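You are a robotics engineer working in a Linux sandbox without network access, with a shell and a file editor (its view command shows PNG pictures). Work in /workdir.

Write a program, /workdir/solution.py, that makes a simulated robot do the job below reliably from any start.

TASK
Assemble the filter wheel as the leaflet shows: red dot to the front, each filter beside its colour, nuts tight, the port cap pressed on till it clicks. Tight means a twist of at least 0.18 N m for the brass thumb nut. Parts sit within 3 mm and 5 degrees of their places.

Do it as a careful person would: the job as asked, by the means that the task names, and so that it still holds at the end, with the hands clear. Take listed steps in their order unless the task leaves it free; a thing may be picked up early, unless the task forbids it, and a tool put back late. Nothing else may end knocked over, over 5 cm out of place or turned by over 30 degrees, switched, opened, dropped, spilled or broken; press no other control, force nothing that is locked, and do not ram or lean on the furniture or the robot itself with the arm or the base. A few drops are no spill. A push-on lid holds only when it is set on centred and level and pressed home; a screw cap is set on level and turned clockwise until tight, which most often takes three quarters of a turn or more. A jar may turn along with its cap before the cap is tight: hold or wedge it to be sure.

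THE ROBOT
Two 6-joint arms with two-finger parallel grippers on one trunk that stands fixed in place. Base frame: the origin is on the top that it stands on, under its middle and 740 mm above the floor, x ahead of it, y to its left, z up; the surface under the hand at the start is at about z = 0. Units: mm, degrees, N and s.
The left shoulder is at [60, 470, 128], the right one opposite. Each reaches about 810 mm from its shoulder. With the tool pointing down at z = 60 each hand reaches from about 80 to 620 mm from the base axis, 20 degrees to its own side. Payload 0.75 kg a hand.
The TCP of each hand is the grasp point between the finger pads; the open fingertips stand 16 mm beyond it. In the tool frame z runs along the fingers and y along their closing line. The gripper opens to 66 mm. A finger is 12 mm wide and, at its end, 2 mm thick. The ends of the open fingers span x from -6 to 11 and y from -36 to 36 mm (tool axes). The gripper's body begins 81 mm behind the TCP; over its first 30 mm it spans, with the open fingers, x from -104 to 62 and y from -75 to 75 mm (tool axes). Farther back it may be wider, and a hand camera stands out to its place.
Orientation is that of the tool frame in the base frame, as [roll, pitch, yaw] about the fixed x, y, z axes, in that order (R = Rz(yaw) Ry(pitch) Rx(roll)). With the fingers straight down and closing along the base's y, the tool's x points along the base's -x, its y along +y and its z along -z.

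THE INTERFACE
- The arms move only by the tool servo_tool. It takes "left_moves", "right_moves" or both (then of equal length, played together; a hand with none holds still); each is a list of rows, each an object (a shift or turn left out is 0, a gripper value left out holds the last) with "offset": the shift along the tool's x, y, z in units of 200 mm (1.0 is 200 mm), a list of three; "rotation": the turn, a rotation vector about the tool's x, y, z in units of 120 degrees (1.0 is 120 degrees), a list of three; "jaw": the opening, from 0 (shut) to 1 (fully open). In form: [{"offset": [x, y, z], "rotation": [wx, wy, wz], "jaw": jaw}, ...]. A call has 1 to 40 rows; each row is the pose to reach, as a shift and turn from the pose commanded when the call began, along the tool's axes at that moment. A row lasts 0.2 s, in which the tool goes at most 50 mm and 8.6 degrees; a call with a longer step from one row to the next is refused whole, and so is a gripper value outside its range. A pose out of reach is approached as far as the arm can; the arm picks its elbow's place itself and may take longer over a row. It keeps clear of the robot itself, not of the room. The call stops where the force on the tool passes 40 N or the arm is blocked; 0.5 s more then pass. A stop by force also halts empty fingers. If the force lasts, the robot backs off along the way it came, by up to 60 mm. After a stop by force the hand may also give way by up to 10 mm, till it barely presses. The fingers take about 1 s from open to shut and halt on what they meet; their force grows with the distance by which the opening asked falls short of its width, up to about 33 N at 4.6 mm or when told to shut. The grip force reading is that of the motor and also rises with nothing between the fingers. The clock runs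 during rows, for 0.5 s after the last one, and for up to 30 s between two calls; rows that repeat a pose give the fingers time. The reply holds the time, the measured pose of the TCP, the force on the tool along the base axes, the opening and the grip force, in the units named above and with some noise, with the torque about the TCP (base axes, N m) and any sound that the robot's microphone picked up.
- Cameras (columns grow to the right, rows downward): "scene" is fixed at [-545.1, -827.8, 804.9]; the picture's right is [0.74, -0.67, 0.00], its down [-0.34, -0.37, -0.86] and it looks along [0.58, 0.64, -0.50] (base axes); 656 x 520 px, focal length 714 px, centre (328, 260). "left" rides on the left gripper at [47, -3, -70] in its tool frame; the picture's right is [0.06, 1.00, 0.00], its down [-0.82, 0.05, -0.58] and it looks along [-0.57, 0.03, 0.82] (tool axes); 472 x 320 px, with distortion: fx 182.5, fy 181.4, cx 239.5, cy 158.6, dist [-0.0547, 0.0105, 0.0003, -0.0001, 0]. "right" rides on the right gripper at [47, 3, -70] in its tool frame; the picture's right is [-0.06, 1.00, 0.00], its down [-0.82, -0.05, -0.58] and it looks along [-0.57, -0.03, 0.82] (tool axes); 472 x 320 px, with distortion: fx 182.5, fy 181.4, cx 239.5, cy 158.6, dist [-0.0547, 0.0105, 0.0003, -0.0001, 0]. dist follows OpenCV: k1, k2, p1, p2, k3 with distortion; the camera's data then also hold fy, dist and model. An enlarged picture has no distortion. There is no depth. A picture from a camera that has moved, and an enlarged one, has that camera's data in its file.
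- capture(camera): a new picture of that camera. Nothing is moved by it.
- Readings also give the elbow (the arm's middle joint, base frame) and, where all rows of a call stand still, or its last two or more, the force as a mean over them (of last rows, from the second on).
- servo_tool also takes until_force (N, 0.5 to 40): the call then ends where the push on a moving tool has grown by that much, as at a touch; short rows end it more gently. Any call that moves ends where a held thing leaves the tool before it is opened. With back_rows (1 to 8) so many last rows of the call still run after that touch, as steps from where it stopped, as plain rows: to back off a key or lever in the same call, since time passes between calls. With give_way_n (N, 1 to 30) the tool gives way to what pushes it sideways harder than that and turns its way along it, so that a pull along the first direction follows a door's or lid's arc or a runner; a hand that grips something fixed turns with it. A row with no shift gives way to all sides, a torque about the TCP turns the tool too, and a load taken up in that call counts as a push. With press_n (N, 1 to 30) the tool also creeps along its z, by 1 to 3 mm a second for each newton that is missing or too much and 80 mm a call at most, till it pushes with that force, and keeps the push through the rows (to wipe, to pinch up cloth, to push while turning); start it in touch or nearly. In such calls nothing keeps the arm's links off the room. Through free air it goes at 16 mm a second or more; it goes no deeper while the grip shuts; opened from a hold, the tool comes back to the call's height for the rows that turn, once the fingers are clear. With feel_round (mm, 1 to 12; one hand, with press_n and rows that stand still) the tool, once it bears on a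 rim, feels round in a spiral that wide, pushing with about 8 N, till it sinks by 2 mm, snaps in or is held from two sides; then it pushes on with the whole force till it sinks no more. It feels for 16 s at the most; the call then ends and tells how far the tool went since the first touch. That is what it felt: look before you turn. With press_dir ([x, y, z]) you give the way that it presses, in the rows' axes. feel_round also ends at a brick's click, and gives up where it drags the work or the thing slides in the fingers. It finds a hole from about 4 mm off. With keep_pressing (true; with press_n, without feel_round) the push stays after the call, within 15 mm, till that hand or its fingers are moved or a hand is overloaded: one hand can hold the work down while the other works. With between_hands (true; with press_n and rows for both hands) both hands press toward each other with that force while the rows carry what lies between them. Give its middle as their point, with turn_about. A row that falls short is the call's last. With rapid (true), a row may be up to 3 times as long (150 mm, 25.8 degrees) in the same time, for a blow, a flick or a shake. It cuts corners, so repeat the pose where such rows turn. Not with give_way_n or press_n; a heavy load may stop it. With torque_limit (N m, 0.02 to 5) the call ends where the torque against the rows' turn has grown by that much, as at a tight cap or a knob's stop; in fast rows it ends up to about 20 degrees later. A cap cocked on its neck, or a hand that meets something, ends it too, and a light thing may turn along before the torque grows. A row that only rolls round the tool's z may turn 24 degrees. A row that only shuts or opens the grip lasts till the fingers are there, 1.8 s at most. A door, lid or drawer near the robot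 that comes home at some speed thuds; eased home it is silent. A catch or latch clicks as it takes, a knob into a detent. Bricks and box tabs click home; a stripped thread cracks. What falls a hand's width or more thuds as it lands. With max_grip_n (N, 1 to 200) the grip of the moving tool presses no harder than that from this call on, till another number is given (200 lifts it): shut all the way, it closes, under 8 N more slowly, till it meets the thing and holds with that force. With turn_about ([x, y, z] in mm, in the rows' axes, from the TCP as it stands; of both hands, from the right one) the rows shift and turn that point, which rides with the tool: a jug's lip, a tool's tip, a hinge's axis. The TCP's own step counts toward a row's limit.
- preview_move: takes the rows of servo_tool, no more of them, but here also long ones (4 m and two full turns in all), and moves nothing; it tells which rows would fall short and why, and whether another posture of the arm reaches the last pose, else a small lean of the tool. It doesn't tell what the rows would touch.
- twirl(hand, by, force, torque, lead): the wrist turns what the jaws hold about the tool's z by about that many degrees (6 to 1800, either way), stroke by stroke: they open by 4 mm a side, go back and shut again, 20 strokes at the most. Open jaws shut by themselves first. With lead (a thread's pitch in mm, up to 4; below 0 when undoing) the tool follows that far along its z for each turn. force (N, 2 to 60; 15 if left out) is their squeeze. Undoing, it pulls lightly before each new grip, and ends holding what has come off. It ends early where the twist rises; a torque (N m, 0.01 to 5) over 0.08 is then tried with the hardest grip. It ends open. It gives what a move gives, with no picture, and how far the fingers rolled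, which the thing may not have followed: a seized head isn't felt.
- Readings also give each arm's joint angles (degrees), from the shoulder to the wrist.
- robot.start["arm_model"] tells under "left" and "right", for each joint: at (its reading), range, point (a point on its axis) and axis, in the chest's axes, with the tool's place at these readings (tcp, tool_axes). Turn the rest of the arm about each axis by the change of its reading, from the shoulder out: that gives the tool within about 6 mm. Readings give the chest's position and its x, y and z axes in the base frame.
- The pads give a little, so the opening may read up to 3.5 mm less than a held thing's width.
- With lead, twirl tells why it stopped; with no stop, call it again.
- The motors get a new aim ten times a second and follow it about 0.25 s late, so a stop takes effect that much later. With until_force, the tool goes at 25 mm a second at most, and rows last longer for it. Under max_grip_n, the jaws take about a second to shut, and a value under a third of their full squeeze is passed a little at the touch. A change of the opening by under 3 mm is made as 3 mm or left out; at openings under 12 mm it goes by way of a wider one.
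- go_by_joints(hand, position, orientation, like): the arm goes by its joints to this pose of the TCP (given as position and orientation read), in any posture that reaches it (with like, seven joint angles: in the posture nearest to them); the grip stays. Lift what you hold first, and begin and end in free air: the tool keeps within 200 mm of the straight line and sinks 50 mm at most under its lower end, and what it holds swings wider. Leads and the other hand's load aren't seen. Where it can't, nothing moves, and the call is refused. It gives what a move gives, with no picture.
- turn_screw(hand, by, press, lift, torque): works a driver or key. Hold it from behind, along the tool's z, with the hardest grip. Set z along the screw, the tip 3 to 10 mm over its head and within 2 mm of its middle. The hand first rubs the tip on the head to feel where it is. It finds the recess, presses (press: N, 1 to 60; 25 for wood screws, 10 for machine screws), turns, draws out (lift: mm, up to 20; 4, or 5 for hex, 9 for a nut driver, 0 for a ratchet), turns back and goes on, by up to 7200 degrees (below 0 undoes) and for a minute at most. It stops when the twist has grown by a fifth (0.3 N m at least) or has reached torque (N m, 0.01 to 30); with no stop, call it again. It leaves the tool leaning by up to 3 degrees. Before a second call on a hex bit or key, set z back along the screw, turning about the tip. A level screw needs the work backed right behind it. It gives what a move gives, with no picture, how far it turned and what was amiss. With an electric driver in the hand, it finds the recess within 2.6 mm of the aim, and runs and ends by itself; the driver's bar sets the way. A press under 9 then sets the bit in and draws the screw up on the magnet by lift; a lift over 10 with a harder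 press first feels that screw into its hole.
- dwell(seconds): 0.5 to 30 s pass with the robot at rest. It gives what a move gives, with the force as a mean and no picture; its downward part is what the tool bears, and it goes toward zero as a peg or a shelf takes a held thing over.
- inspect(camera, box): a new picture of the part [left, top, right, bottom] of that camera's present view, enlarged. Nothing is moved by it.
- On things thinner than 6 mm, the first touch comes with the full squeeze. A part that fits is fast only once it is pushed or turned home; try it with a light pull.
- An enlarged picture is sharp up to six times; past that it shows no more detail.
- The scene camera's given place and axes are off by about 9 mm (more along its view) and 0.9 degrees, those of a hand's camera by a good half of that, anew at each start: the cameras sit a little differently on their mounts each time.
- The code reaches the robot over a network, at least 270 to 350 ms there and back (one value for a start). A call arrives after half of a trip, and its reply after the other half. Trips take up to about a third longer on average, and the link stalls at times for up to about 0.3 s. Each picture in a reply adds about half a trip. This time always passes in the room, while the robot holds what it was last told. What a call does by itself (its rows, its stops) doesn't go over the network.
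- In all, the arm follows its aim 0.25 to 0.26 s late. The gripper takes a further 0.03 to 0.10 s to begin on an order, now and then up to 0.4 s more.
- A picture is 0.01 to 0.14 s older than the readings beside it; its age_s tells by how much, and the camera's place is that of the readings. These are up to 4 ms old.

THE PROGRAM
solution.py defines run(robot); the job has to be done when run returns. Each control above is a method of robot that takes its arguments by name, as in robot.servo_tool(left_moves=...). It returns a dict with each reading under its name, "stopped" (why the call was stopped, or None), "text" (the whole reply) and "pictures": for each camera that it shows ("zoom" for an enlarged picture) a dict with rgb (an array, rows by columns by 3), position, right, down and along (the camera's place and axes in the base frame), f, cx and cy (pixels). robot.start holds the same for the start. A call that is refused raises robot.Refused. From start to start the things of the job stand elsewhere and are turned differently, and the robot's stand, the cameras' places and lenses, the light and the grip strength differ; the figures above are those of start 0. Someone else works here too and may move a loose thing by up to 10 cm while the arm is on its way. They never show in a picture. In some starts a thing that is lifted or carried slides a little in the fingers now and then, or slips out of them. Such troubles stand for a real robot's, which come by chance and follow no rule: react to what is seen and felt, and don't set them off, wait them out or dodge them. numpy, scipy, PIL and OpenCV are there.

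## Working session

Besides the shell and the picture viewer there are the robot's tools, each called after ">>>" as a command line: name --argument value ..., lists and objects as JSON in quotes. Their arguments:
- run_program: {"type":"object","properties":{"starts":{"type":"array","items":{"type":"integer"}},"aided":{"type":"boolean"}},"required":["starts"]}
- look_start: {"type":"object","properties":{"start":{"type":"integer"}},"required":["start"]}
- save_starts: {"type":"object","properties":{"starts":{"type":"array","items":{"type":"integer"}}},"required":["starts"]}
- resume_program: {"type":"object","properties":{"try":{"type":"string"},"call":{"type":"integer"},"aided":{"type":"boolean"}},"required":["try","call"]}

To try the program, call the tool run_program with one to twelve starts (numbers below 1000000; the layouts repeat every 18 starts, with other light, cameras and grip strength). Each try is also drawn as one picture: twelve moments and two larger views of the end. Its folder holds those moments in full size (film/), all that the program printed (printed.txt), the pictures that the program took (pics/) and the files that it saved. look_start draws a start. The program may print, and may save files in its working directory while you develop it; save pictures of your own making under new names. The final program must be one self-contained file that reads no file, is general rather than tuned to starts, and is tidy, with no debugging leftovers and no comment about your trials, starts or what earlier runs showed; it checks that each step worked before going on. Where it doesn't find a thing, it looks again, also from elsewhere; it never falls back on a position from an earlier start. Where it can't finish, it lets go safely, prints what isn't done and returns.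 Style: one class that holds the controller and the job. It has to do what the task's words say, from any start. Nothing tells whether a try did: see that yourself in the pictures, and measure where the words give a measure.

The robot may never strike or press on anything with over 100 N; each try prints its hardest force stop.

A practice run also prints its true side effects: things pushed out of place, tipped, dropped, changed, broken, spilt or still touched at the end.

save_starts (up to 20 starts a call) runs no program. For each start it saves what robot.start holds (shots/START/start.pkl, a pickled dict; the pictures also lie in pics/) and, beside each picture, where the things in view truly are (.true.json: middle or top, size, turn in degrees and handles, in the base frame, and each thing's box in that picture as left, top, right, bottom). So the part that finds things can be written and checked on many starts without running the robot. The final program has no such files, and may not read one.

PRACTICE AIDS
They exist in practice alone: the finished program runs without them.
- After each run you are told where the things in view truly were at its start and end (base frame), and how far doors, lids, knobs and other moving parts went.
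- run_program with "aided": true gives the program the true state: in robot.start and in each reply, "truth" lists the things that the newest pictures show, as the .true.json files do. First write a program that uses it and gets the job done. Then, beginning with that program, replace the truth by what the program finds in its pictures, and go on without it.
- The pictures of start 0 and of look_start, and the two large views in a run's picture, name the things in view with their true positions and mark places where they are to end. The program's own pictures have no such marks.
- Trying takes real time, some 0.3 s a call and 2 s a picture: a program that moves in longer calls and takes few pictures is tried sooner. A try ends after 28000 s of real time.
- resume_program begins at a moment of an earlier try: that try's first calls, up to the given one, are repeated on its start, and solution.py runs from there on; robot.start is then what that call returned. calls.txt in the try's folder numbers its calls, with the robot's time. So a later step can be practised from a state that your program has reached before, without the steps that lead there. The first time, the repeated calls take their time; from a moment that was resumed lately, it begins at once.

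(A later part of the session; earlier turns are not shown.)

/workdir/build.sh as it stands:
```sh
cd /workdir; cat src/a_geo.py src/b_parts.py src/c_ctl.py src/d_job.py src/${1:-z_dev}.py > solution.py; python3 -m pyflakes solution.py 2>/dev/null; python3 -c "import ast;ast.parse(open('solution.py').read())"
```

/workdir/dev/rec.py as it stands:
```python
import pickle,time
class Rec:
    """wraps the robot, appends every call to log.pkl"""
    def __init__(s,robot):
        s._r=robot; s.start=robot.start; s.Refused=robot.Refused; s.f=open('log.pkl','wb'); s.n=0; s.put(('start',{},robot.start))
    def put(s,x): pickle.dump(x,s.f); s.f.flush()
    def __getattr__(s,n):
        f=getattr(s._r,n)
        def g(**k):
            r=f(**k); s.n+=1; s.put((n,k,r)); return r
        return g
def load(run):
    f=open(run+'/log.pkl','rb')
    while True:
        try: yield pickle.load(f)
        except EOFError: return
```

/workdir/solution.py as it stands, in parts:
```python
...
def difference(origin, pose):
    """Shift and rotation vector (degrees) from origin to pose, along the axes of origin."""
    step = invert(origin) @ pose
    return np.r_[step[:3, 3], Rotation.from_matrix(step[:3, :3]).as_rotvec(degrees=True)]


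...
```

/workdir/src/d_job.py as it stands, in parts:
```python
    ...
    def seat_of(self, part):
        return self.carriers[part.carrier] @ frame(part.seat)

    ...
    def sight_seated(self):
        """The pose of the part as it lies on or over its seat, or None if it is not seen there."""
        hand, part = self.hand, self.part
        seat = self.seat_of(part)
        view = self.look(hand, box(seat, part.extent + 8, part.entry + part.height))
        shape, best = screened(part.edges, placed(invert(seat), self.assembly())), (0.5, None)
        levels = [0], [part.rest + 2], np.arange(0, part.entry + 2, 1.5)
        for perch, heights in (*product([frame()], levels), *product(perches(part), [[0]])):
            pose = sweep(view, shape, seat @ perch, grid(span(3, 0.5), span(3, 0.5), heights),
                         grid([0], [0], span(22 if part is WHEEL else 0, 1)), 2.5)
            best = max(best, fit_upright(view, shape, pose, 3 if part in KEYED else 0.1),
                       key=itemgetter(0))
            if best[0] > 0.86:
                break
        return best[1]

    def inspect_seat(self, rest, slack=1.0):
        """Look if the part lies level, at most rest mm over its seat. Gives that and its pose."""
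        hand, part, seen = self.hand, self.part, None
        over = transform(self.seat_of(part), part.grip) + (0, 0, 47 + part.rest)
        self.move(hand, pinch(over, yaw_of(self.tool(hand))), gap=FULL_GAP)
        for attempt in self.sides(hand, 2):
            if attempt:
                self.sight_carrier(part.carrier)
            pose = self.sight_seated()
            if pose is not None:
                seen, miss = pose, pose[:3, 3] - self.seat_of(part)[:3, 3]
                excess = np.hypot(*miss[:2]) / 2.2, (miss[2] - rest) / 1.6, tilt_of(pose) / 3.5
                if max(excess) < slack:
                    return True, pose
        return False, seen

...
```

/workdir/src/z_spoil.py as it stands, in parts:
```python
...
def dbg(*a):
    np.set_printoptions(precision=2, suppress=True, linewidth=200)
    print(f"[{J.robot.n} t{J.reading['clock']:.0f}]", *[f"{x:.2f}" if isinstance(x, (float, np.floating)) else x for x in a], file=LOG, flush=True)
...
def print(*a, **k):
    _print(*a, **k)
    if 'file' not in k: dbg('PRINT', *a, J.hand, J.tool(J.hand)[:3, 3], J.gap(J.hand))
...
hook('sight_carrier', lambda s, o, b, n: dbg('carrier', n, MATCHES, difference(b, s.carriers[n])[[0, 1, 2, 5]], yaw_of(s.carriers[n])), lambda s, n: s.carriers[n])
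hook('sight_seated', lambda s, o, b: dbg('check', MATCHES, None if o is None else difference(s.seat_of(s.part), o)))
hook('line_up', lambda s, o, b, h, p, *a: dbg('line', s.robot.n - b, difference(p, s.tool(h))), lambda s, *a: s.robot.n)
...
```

>>> run_program --starts '[348,342,354,359]' --aided true

```text
start 348: the program ran to its end; ended at 782 s after 493 calls; force stops 0; side effects: none; picture: runs/044_start348/film.png
truly, at the start (base frame, mm): thrust bush middle [318.0, -403.0, 5.0], turned 160.0 degrees; pocket wheel middle [290.0, -253.0, 11.0], turned -165.0 degrees; red filter cell middle [446.0, -291.0, 8.0], turned -171.0 degrees; orange filter cell middle [87.0, -238.0, 8.0], turned -10.0 degrees; yellow filter cell middle [400.0, -288.0, 8.0], turned -179.0 degrees; green filter cell middle [271.0, -395.0, 8.0], turned 148.0 degrees; teal filter cell middle [87.0, -161.0, 8.0], turned 173.0 degrees; blue filter cell middle [442.0, -104.0, 8.0], turned 37.0 degrees; purple filter cell middle [432.0, -28.0, 8.0], turned 21.0 degrees; grey filter cell middle [171.0, -137.0, 8.0], turned -96.0 degrees; clear wheel cover middle [167.0, 178.0, 13.0], turned -105.0 degrees; brass thumb nut middle [415.0, 72.0, 7.0], turned 13.0 degrees; brass thumb nut middle [363.0, 154.0, 7.0], turned -117.0 degrees; brass thumb nut middle [349.0, 269.0, 7.0], turned -104.0 degrees; port cap middle [447.0, 173.0, 6.0], turned -63.0 degrees; beam splitter head middle [310.0, 405.0, 21.0], turned -90.0 degrees
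truly, at the end (base frame, mm): pocket wheel middle [305.0, -25.0, 47.0], turned -89.0 degrees; red filter cell middle [263.0, -26.0, 46.0], turned -113.0 degrees; orange filter cell middle [276.0, -55.0, 46.0], turned -50.0 degrees; yellow filter cell middle [305.0, -67.0, 46.0], turned -108.0 degrees; green filter cell middle [335.0, -55.0, 46.0], turned 149.0 degrees; teal filter cell middle [347.0, -25.0, 46.0], turned 54.0 degrees; blue filter cell middle [334.0, 5.0, 46.0], turned -169.0 degrees; purple filter cell middle [304.0, 17.0, 46.0], turned -85.0 degrees; grey filter cell middle [275.0, 4.0, 46.0], turned 176.0 degrees; clear wheel cover middle [167.0, 178.0, 13.0], turned -105.0 degrees; brass thumb nut middle [415.0, 72.0, 7.0], turned 13.0 degrees; brass thumb nut middle [363.0, 154.0, 7.0], turned -117.0 degrees; brass thumb nut middle [349.0, 269.0, 7.0], turned -104.0 degrees; port cap middle [447.0, 173.0, 6.0], turned -63.0 degrees; diode laser head middle [224.0, 405.0, 21.0], turned -90.0 degrees; beam splitter head middle [310.0, 405.0, 21.0], turned -90.0 degrees
fitting the bush: the fingers have not got it
before []
after []
Stopping: enough. Not done: cover, left nut, right nut, back nut, port cap.

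start 342: the program ran to its end; ended at 990 s after 621 calls; force stops 0; side effects: none; picture: runs/044_start342/film.png
truly, at the start (base frame, mm): thrust bush middle [86.0, 71.0, 5.0], turned 100.0 degrees; pocket wheel middle [311.0, -109.0, 11.0], turned -8.0 degrees; red filter cell middle [448.0, 153.0, 8.0], turned -43.0 degrees; orange filter cell middle [153.0, 42.0, 8.0], turned -167.0 degrees; yellow filter cell middle [384.0, -358.0, 8.0], turned 164.0 degrees; green filter cell middle [427.0, -34.0, 8.0], turned 69.0 degrees; teal filter cell middle [175.0, -139.0, 8.0], turned 147.0 degrees; blue filter cell middle [454.0, -117.0, 8.0], turned -176.0 degrees; purple filter cell middle [452.0, 19.0, 8.0], turned 36.0 degrees; grey filter cell middle [117.0, -210.0, 8.0], turned 13.0 degrees; clear wheel cover middle [165.0, 233.0, 13.0], turned 154.0 degrees; brass thumb nut middle [400.0, 187.0, 7.0], turned -99.0 degrees; brass thumb nut middle [348.0, 239.0, 7.0], turned -92.0 degrees; brass thumb nut middle [317.0, 374.0, 7.0], turned -89.0 degrees; port cap middle [381.0, 314.0, 6.0], turned -68.0 degrees; beam splitter head middle [310.0, 425.0, 21.0], turned -90.0 degrees
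truly, at the end (base frame, mm): pocket wheel middle [305.0, 75.0, 47.0], turned -89.0 degrees; red filter cell middle [263.0, 74.0, 46.0], turned -21.0 degrees; orange filter cell middle [276.0, 45.0, 46.0], turned -53.0 degrees; yellow filter cell middle [306.0, 33.0, 46.0], turned -177.0 degrees; green filter cell middle [335.0, 46.0, 46.0], turned 7.0 degrees; teal filter cell middle [347.0, 75.0, 46.0], turned 70.0 degrees; blue filter cell middle [335.0, 104.0, 46.0], turned -113.0 degrees; purple filter cell middle [305.0, 117.0, 46.0], turned 36.0 degrees; grey filter cell middle [275.0, 104.0, 46.0], turned -89.0 degrees; clear wheel cover middle [165.0, 233.0, 13.0], turned 154.0 degrees; brass thumb nut middle [400.0, 187.0, 7.0], turned -99.0 degrees; brass thumb nut middle [348.0, 239.0, 7.0], turned -92.0 degrees; brass thumb nut middle [317.0, 374.0, 7.0], turned -89.0 degrees; port cap middle [381.0, 314.0, 6.0], turned -68.0 degrees; beam splitter head middle [310.0, 425.0, 21.0], turned -90.0 degrees; screen clip middle [225.0, 420.0, 13.0], turned -90.0 degrees
fitting the yellow cell: the fingers have not got it
before [('gre', [278.0, 103.0, 49.0], 20)]
after []
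Stopping: enough. Not done: cover, left nut, right nut, back nut, port cap.

start 354: the program ran to its end; ended at 833 s after 504 calls; force stops 0; side effects: none; picture: runs/044_start354/film.png
truly, at the start (base frame, mm): thrust bush middle [443.0, -183.0, 5.0], turned 15.0 degrees; pocket wheel middle [206.0, -218.0, 11.0], turned -168.0 degrees; red filter cell middle [523.0, -455.0, 8.0], turned 67.0 degrees; orange filter cell middle [563.0, -341.0, 8.0], turned 84.0 degrees; yellow filter cell middle [345.0, -198.0, 8.0], turned 4.0 degrees; green filter cell middle [325.0, -321.0, 8.0], turned 131.0 degrees; teal filter cell middle [249.0, -323.0, 8.0], turned 114.0 degrees; blue filter cell middle [429.0, -51.0, 8.0], turned -38.0 degrees; purple filter cell middle [404.0, -251.0, 8.0], turned -83.0 degrees; grey filter cell middle [137.0, -58.0, 8.0], turned -173.0 degrees; clear wheel cover middle [229.0, 100.0, 13.0], turned -49.0 degrees; brass thumb nut middle [399.0, 81.0, 7.0], turned -30.0 degrees; brass thumb nut middle [412.0, 135.0, 7.0], turned 4.0 degrees; brass thumb nut middle [497.0, 176.0, 7.0], turned -69.0 degrees; port cap middle [465.0, 90.0, 6.0], turned -98.0 degrees; mirror head middle [396.0, 355.0, 23.0], turned -90.0 degrees
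truly, at the end (base frame, mm): thrust bush middle [305.0, -75.0, 31.0], turned -36.0 degrees; pocket wheel middle [305.0, -75.0, 47.0], turned -90.0 degrees; red filter cell middle [263.0, -75.0, 46.0], turned 177.0 degrees; orange filter cell middle [275.0, -104.0, 46.0], turned -27.0 degrees; yellow filter cell middle [304.0, -117.0, 46.0], turned 38.0 degrees; green filter cell middle [334.0, -105.0, 46.0], turned 80.0 degrees; teal filter cell middle [347.0, -75.0, 46.0], turned 112.0 degrees; blue filter cell middle [335.0, -46.0, 46.0], turned 19.0 degrees; purple filter cell middle [305.0, -34.0, 46.0], turned -104.0 degrees; grey filter cell middle [275.0, -45.0, 46.0], turned -141.0 degrees; clear wheel cover middle [229.0, 100.0, 13.0], turned -49.0 degrees; brass thumb nut middle [399.0, 81.0, 7.0], turned -30.0 degrees; brass thumb nut middle [412.0, 135.0, 7.0], turned 4.0 degrees; brass thumb nut middle [497.0, 176.0, 7.0], turned -69.0 degrees; port cap middle [465.0, 90.0, 6.0], turned -98.0 degrees; mirror head middle [396.0, 355.0, 23.0], turned -90.0 degrees
before [('gre', [326.0, -102.0, 51.0], 0)]
after []
Stopping: enough. Not done: cover, left nut, right nut, back nut, port cap.

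start 359: the program ran to its end; ended at 933 s after 599 calls; force stops 0; side effects: none; picture: runs/044_start359/film.png
truly, at the start (base frame, mm): thrust bush middle [430.0, 81.0, 5.0], turned 72.0 degrees; pocket wheel middle [151.0, -53.0, 11.0], turned -21.0 degrees; red filter cell middle [314.0, -357.0, 8.0], turned 102.0 degrees; orange filter cell middle [366.0, -108.0, 8.0], turned 43.0 degrees; yellow filter cell middle [232.0, -260.0, 8.0], turned -81.0 degrees; green filter cell middle [385.0, -54.0, 8.0], turned -63.0 degrees; teal filter cell middle [382.0, -304.0, 8.0], turned 98.0 degrees; blue filter cell middle [326.0, -171.0, 8.0], turned -162.0 degrees; purple filter cell middle [466.0, -189.0, 8.0], turned 140.0 degrees; grey filter cell middle [465.0, -95.0, 8.0], turned 23.0 degrees; clear wheel cover middle [106.0, 218.0, 13.0], turned 58.0 degrees; brass thumb nut middle [453.0, 127.0, 7.0], turned -99.0 degrees; brass thumb nut middle [347.0, 318.0, 7.0], turned -104.0 degrees; brass thumb nut middle [455.0, 218.0, 7.0], turned -106.0 degrees; port cap middle [371.0, 239.0, 6.0], turned -87.0 degrees; filter wheel leaflet middle [599.0, 75.0, 133.0], turned -90.0 degrees
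truly, at the end (base frame, mm): pocket wheel middle [305.0, 75.0, 47.0], turned -91.0 degrees; red filter cell middle [263.0, 75.0, 46.0], turned 54.0 degrees; orange filter cell middle [275.0, 45.0, 46.0], turned 71.0 degrees; yellow filter cell middle [305.0, 32.0, 46.0], turned -170.0 degrees; green filter cell middle [334.0, 44.0, 46.0], turned 32.0 degrees; teal filter cell middle [347.0, 74.0, 46.0], turned -176.0 degrees; blue filter cell middle [335.0, 104.0, 46.0], turned -170.0 degrees; purple filter cell middle [306.0, 116.0, 46.0], turned -133.0 degrees; grey filter cell middle [276.0, 105.0, 46.0], turned -60.0 degrees; clear wheel cover middle [106.0, 218.0, 13.0], turned 58.0 degrees; brass thumb nut middle [453.0, 127.0, 7.0], turned -99.0 degrees; brass thumb nut middle [347.0, 318.0, 7.0], turned -104.0 degrees; brass thumb nut middle [455.0, 218.0, 7.0], turned -106.0 degrees; port cap middle [371.0, 239.0, 6.0], turned -87.0 degrees; beam splitter head middle [310.0, 425.0, 21.0], turned -90.0 degrees; screen clip middle [225.0, 420.0, 13.0], turned -90.0 degrees
before []
after []
Stopping: enough. Not done: cover, left nut, right nut, back nut, port cap.
```

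```bash
cd /workdir && cp final_v5.py solution.py; for d in runs/044_*; do echo == $d; awk '/checking the red/{p=1} p' $d/dbg.txt | grep -v '====\|arrive\|line ' | cut -c1-150; done
```

```text
== runs/044_start342
[563 t918] check [1.0, 1.0] [ 0.17 -0.68 -0.72  0.02  0.02  0.  ]
[568 t924] check [1.0, 1.0] [ 0.42 -0.53 -0.93  0.02  0.03  0.  ]
[573 t929] check [0.99, 1.0] [ 1.05  0.06 -0.66  0.01  0.03  0.  ]
[578 t935] check [0.99, 0.99] [ 0.36  0.09 -0.15  0.02  0.    0.  ]
[583 t941] check [0.99, 0.99] [ 0.31  0.27 -0.16 -0.01 -0.01 -0.  ]
[588 t946] check [0.99, 0.99] [-0.57 -0.14 -0.1   0.01  0.01  0.  ]
[593 t952] check [1.0, 1.0] [-0.54  0.1  -0.34  0.02  0.02  0.  ]
[598 t958] check [0.67, 0.59, 0.7, 0.95] [  2.4   -3.64   3.66 -10.94  -8.19   0.  ]
[600 t960] carrier wheel [0.5, 0.52, 0.49, 0.48, 0.5, 0.55, 0.58, 0.55, 0.67, 0.74, 0.86, 0.86, 0.86, 0.88, 0.64, 0.59, 0.55, 0.54, 0.5, 0.48, 0.49, 0
[601 t960] check [0.47, 0.7, 0.45, 0.61, 0.46, 0.63] [  4.89   0.52   0.21   2.14 -10.69   0.02]
[605 t968] cmd {'press_n': 6} [282.26 104.51  67.5 ] [-1.6  1.2  9.9] 
[608 t971] check [1.0, 1.0] [-0.13 -0.25 -0.43  0.    0.03  0.  ]
[613 t978] carrier base [0.88] [ 0.16 -0.27  0.14 -0.01] 0.02
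[614 t978] carrier wheel [0.47, 0.48, 0.43, 0.44, 0.47, 0.5, 0.54, 0.57, 0.63, 0.87, 0.87, 0.88, 0.88, 0.88, 0.64, 0.55, 0.51, 0.49, 0.46, 0.44, 0.43,
[616 t978] PRINT Stopping: enough. Not done: cover, left nut, right nut, back nut, port cap. left [306.4   73.44 118.51] 65.90
== runs/044_start348
[445 t724] check [0.96, 0.97] [ 0.06  0.06 -0.03  0.    0.05 -0.  ]
[450 t730] check [0.98, 0.97] [ 0.39  0.19 -0.1  -0.    0.02  0.  ]
[455 t736] check [0.97, 0.98] [ 0.05  0.23 -0.42 -0.03  0.02  0.  ]
[460 t741] check [0.97, 0.96] [ 0.26  0.21 -0.87 -0.    0.03 -0.  ]
[465 t747] check [0.97, 0.98] [-0.52 -0.31 -1.11 -0.01 -0.01 -0.  ]
[470 t752] check [0.99, 0.98] [-0.54 -0.43 -0.94 -0.01  0.03  0.  ]
[475 t758] check [0.89, 0.93] [-0.55  0.38 -0.98  0.02 -0.03 -0.  ]
[480 t764] check [0.96, 0.97] [-0.13 -0.18 -0.27  0.03  0.   -0.  ]
[485 t770] carrier base [0.84] [-0.06 -0.1   0.19 -0.  ] 0.18
[486 t770] carrier wheel [0.39, 0.41, 0.4, 0.4, 0.41, 0.47, 0.46, 0.49, 0.55, 0.85, 0.84, 0.84, 0.84, 0.72, 0.54, 0.45, 0.46, 0.43, 0.41, 0.41, 0.41, 
[488 t770] PRINT Stopping: enough. Not done: cover, left nut, right nut, back nut, port cap. right [311.   -23.31 120.34] 65.70
== runs/044_start354
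[427 t730] check [0.95, 0.97] [ 0.21  0.16 -0.66 -0.01  0.04  0.  ]
[432 t736] check [0.97, 0.97] [-0.36  0.34 -0.62 -0.03  0.01  0.  ]
[437 t742] check [1.0, 1.0] [-0.48  0.25 -0.2  -0.04  0.03  0.  ]
[442 t748] check [0.44, 0.44, 0.47, 0.54, 0.44, 0.44] None
[444 t750] carrier wheel [0.38, 0.45, 0.4, 0.44, 0.46, 0.39, 0.44, 0.5, 0.56, 0.79, 0.81, 0.81, 0.81, 0.82, 0.57, 0.5, 0.46, 0.42, 0.39, 0.41, 0.43, 0
[445 t750] check [0.49, 0.52, 0.47, 0.49, 0.49, 0.52] None
[450 t758] examine green cell right [ 335.29 -107.93] [0.96] [ 327.1 -104.6   40.4   -0.     0.4]
[457 t770] picked right [ 327.7 -102.2   64.6   75.   180. ] 23.80 grip 33.40
[460 t774] held [0.9, 0.85] [ 0.83 -0.   -2.08] lean 0.34 0.35 [ 2.92 -0.05 22.66]
[461 t774] carrier wheel [0.52, 0.51, 0.52, 0.5, 0.53, 0.54, 0.54, 0.64, 0.64, 0.73, 0.9, 0.9, 0.89, 0.67, 0.72, 0.6, 0.59, 0.53, 0.56, 0.51, 0.57, 0.
[466 t785] lower True 2 [ 0.46  0.22 -0.1  -0.22 -0.32 -0.15] [1.1 0.5 2.2] 
[471 t791] check [0.98, 0.98] [ 0.09 -0.4  -0.91  0.    0.02 -0.  ]
[476 t797] check [0.98, 0.98] [-0.29 -0.22 -0.75  0.01 -0.   -0.  ]
[481 t803] check [0.98, 0.98] [-0.21 -0.44 -0.63 -0.03  0.03  0.  ]
[486 t809] check [0.97, 0.98] [-0.08 -0.36 -1.37  0.02  0.02 -0.  ]
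[491 t815] check [0.95, 0.95] [-0.04  0.36 -1.09 -0.   -0.01  0.  ]
[496 t820] carrier base [0.83] [-0.34  0.32 -0.   -0.01] -0.33
[497 t820] carrier wheel [0.47, 0.46, 0.46, 0.44, 0.45, 0.5, 0.54, 0.58, 0.64, 0.7, 0.9, 0.9, 0.91, 0.63, 0.64, 0.54, 0.49, 0.5, 0.46, 0.46, 0.47, 0.4
[499 t820] PRINT Stopping: enough. Not done: cover, left nut, right nut, back nut, port cap. right [306.8  -77.17 118.  ] 65.80
== runs/044_start359
[551 t878] check [0.98, 0.99] [ 0.11 -0.27 -0.28 -0.    0.07  0.  ]
[556 t884] check [0.98, 0.99] [ 0.09 -0.15 -0.2  -0.02  0.   -0.  ]
[561 t889] check [1.0, 1.0] [ 0.23 -0.26 -0.52  0.01  0.01  0.  ]
[566 t895] check [0.96, 0.97] [-0.43 -0.41 -0.7   0.05  0.01  0.  ]
[571 t900] check [0.98, 0.98] [ 0.19 -0.49 -0.65 -0.01  0.   -0.  ]
[576 t906] check [0.97, 0.96] [ 0.03  0.06 -1.11  0.01  0.03 -0.  ]
[581 t911] check [0.96, 0.97] [ 0.04 -0.33 -0.84  0.02  0.04  0.  ]
[586 t917] check [0.97, 0.97] [ 0.4  -0.21 -1.06 -0.    0.02  0.  ]
[591 t922] carrier base [0.81] [-0.11 -0.23 -0.06 -0.01] 0.64
[592 t922] carrier wheel [0.42, 0.42, 0.44, 0.41, 0.42, 0.44, 0.47, 0.53, 0.55, 0.54, 0.82, 0.82, 0.82, 0.83, 0.56, 0.5, 0.48, 0.46, 0.42, 0.4, 0.42, 
[594 t922] PRINT Stopping: enough. Not done: cover, left nut, right nut, back nut, port cap. left [299.59  75.22 118.58] 65.90
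```

```bash
cd /workdir && python3 - <<'E'
import glob,re,collections,numpy as np
D=collections.defaultdict(list)
for f in sorted(glob.glob('runs/0[2-4]*/dbg.txt')):
    part=None
    for l in open(f):
        m=re.search(r'==== (?:fitting the|spoiling) (.*)',l)
        if m: part=m.group(1)
        m=re.search(r'check (\[.*?\]) \[(.*)\]',l)
        if m and part:
            ms=eval(m.group(1)); d=np.array(m.group(2).split(),float)
            if not ms: continue
            k='cell' if 'cell' in part else 'nut' if 'nut' in part else part
            rest={'nut':6.2,'port cap':2}.get(k,0)
            if np.hypot(*d[:2])<2.97 and d[2]-rest<2.16 and np.hypot(*d[3:5])<4.7:
                D[k].append((max(ms),f.split('/')[1],part))
for k,v in D.items():
    v.sort(); print(k,len(v),np.percentile([x[0] for x in v],[0,1,5,50]).round(2),v[:3])
E
```

```text
bush 46 [0.8  0.81 0.82 0.94] [(0.8, '022_start170', 'bush'), (0.82, '022_start112', 'bush'), (0.82, '023_start194', 'bush')]
wheel 45 [0.87 0.88 0.91 0.95] [(0.87, '029_start227', 'wheel'), (0.89, '023_start180', 'wheel'), (0.91, '044_start359', 'wheel')]
cell 395 [0.87 0.9  0.93 0.98] [(0.87, '022_start170', 'purple cell'), (0.88, '022_start172', 'teal cell'), (0.9, '021_start114', 'teal cell')]
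cover 42 [0.62 0.71 0.85 0.9 ] [(0.62, '029_start230', 'cover'), (0.84, '023_start180', 'cover'), (0.85, '022_start172', 'cover')]
nut 262 [0.8  0.81 0.85 0.91] [(0.8, '022_start164', 'right nut'), (0.81, '021_start114', 'right nut'), (0.81, '026_start112', 'back nut')]
port cap 99 [0.81 0.82 0.88 0.97] [(0.81, '029_start219', 'port cap'), (0.82, '022_start164', 'port cap'), (0.82, '022_start164', 'port cap')]
```

```bash
cd /workdir && python3 - <<'E'
p='src/d_job.py'
s=open(p).read()
s=s.replace('''"""The pose of the part as it lies on or over its seat, or None if it is not seen there."""''','''"""How well the part is made out on or over its seat, and its pose there (or None)."""''')
s=s.replace('''            if best[0] > 0.86:
                break
        return best[1]
''','''            if best[0] > 0.86:
                break
        return best
''')
s=s.replace('''            pose = self.sight_seated()
''','''            match, pose = self.sight_seated()
''')
s=s.replace('''                if max(excess) < slack:
                    return True, pose''','''                if match > 0.7 and max(excess) < slack:
                    return True, pose''')
open(p,'w').write(s)
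for p in ('src/z_dev.py','src/z_spoil.py','src/z_exp.py'):
    d=open(p).read().replace("None if o is None else difference(s.seat_of(s.part), o))","None if o[1] is None else difference(s.seat_of(s.part), o[1]))"); open(p,'w').write(d)
E
sh build.sh z_final; cp solution.py final_v6.py; diff final_v5.py final_v6.py; awk 'length>100' solution.py | wc -l; grep -n "sight_seated\|open(\|truth\|pickle" solution.py
```

```text
1371c1371
<         """The pose of the part as it lies on or over its seat, or None if it is not seen there."""
---
>         """How well the part is made out on or over its seat, and its pose there (or None)."""
1384c1384
<         return best[1]
---
>         return best
1394c1394
<             pose = self.sight_seated()
---
>             match, pose = self.sight_seated()
1398c1398
<                 if max(excess) < slack:
---
>                 if match > 0.7 and max(excess) < slack:
1573a1574,1582
>     def revisit(self):
>         """Bring a hand back over the seat of the part in work."""
>         part = self.part
>         hand = max(HANDS, key=lambda hand: (self.serves(hand, part), hand == self.hand))
>         spot = transform(self.seat_of(part), part.grip)
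>         self.travel(hand, raised(pinch(spot, self.outward(hand, spot)), 62), gap=FULL_GAP)
>         self.left_at = spot[:2]
>         return True
> 
1618a1628,1636
>     def add(self, part):
>         """Fit the part. One that is fitted already is looked at, and fitted anew if need be."""
>         self.part, self.left_at = part, None
>         if part in self.fitted:
>             self.persist(self.revisit, f"checking the {part.name}", 3)
>             self.fitted.remove(part)
>         self.persist(self.install, f"fitting the {part.name}", 14)
>         self.fitted.append(part)
> 
1619a1638
>         """Do the steps in order. The cells are gone over twice, as one may jolt another out."""
1621c1640,1641
<         for part in STEPS:
---
>         closing = STEPS.index(COVER)
>         for part in STEPS[:closing] + CELLS + STEPS[closing:]:
1626,1628c1646
<             self.part, self.left_at = part, None
<             self.persist(self.install, f"fitting the {part.name}", 14)
<             self.fitted.append(part)
---
>             self.add(part)
0
1370:    def sight_seated(self):
1394:            match, pose = self.sight_seated()
```

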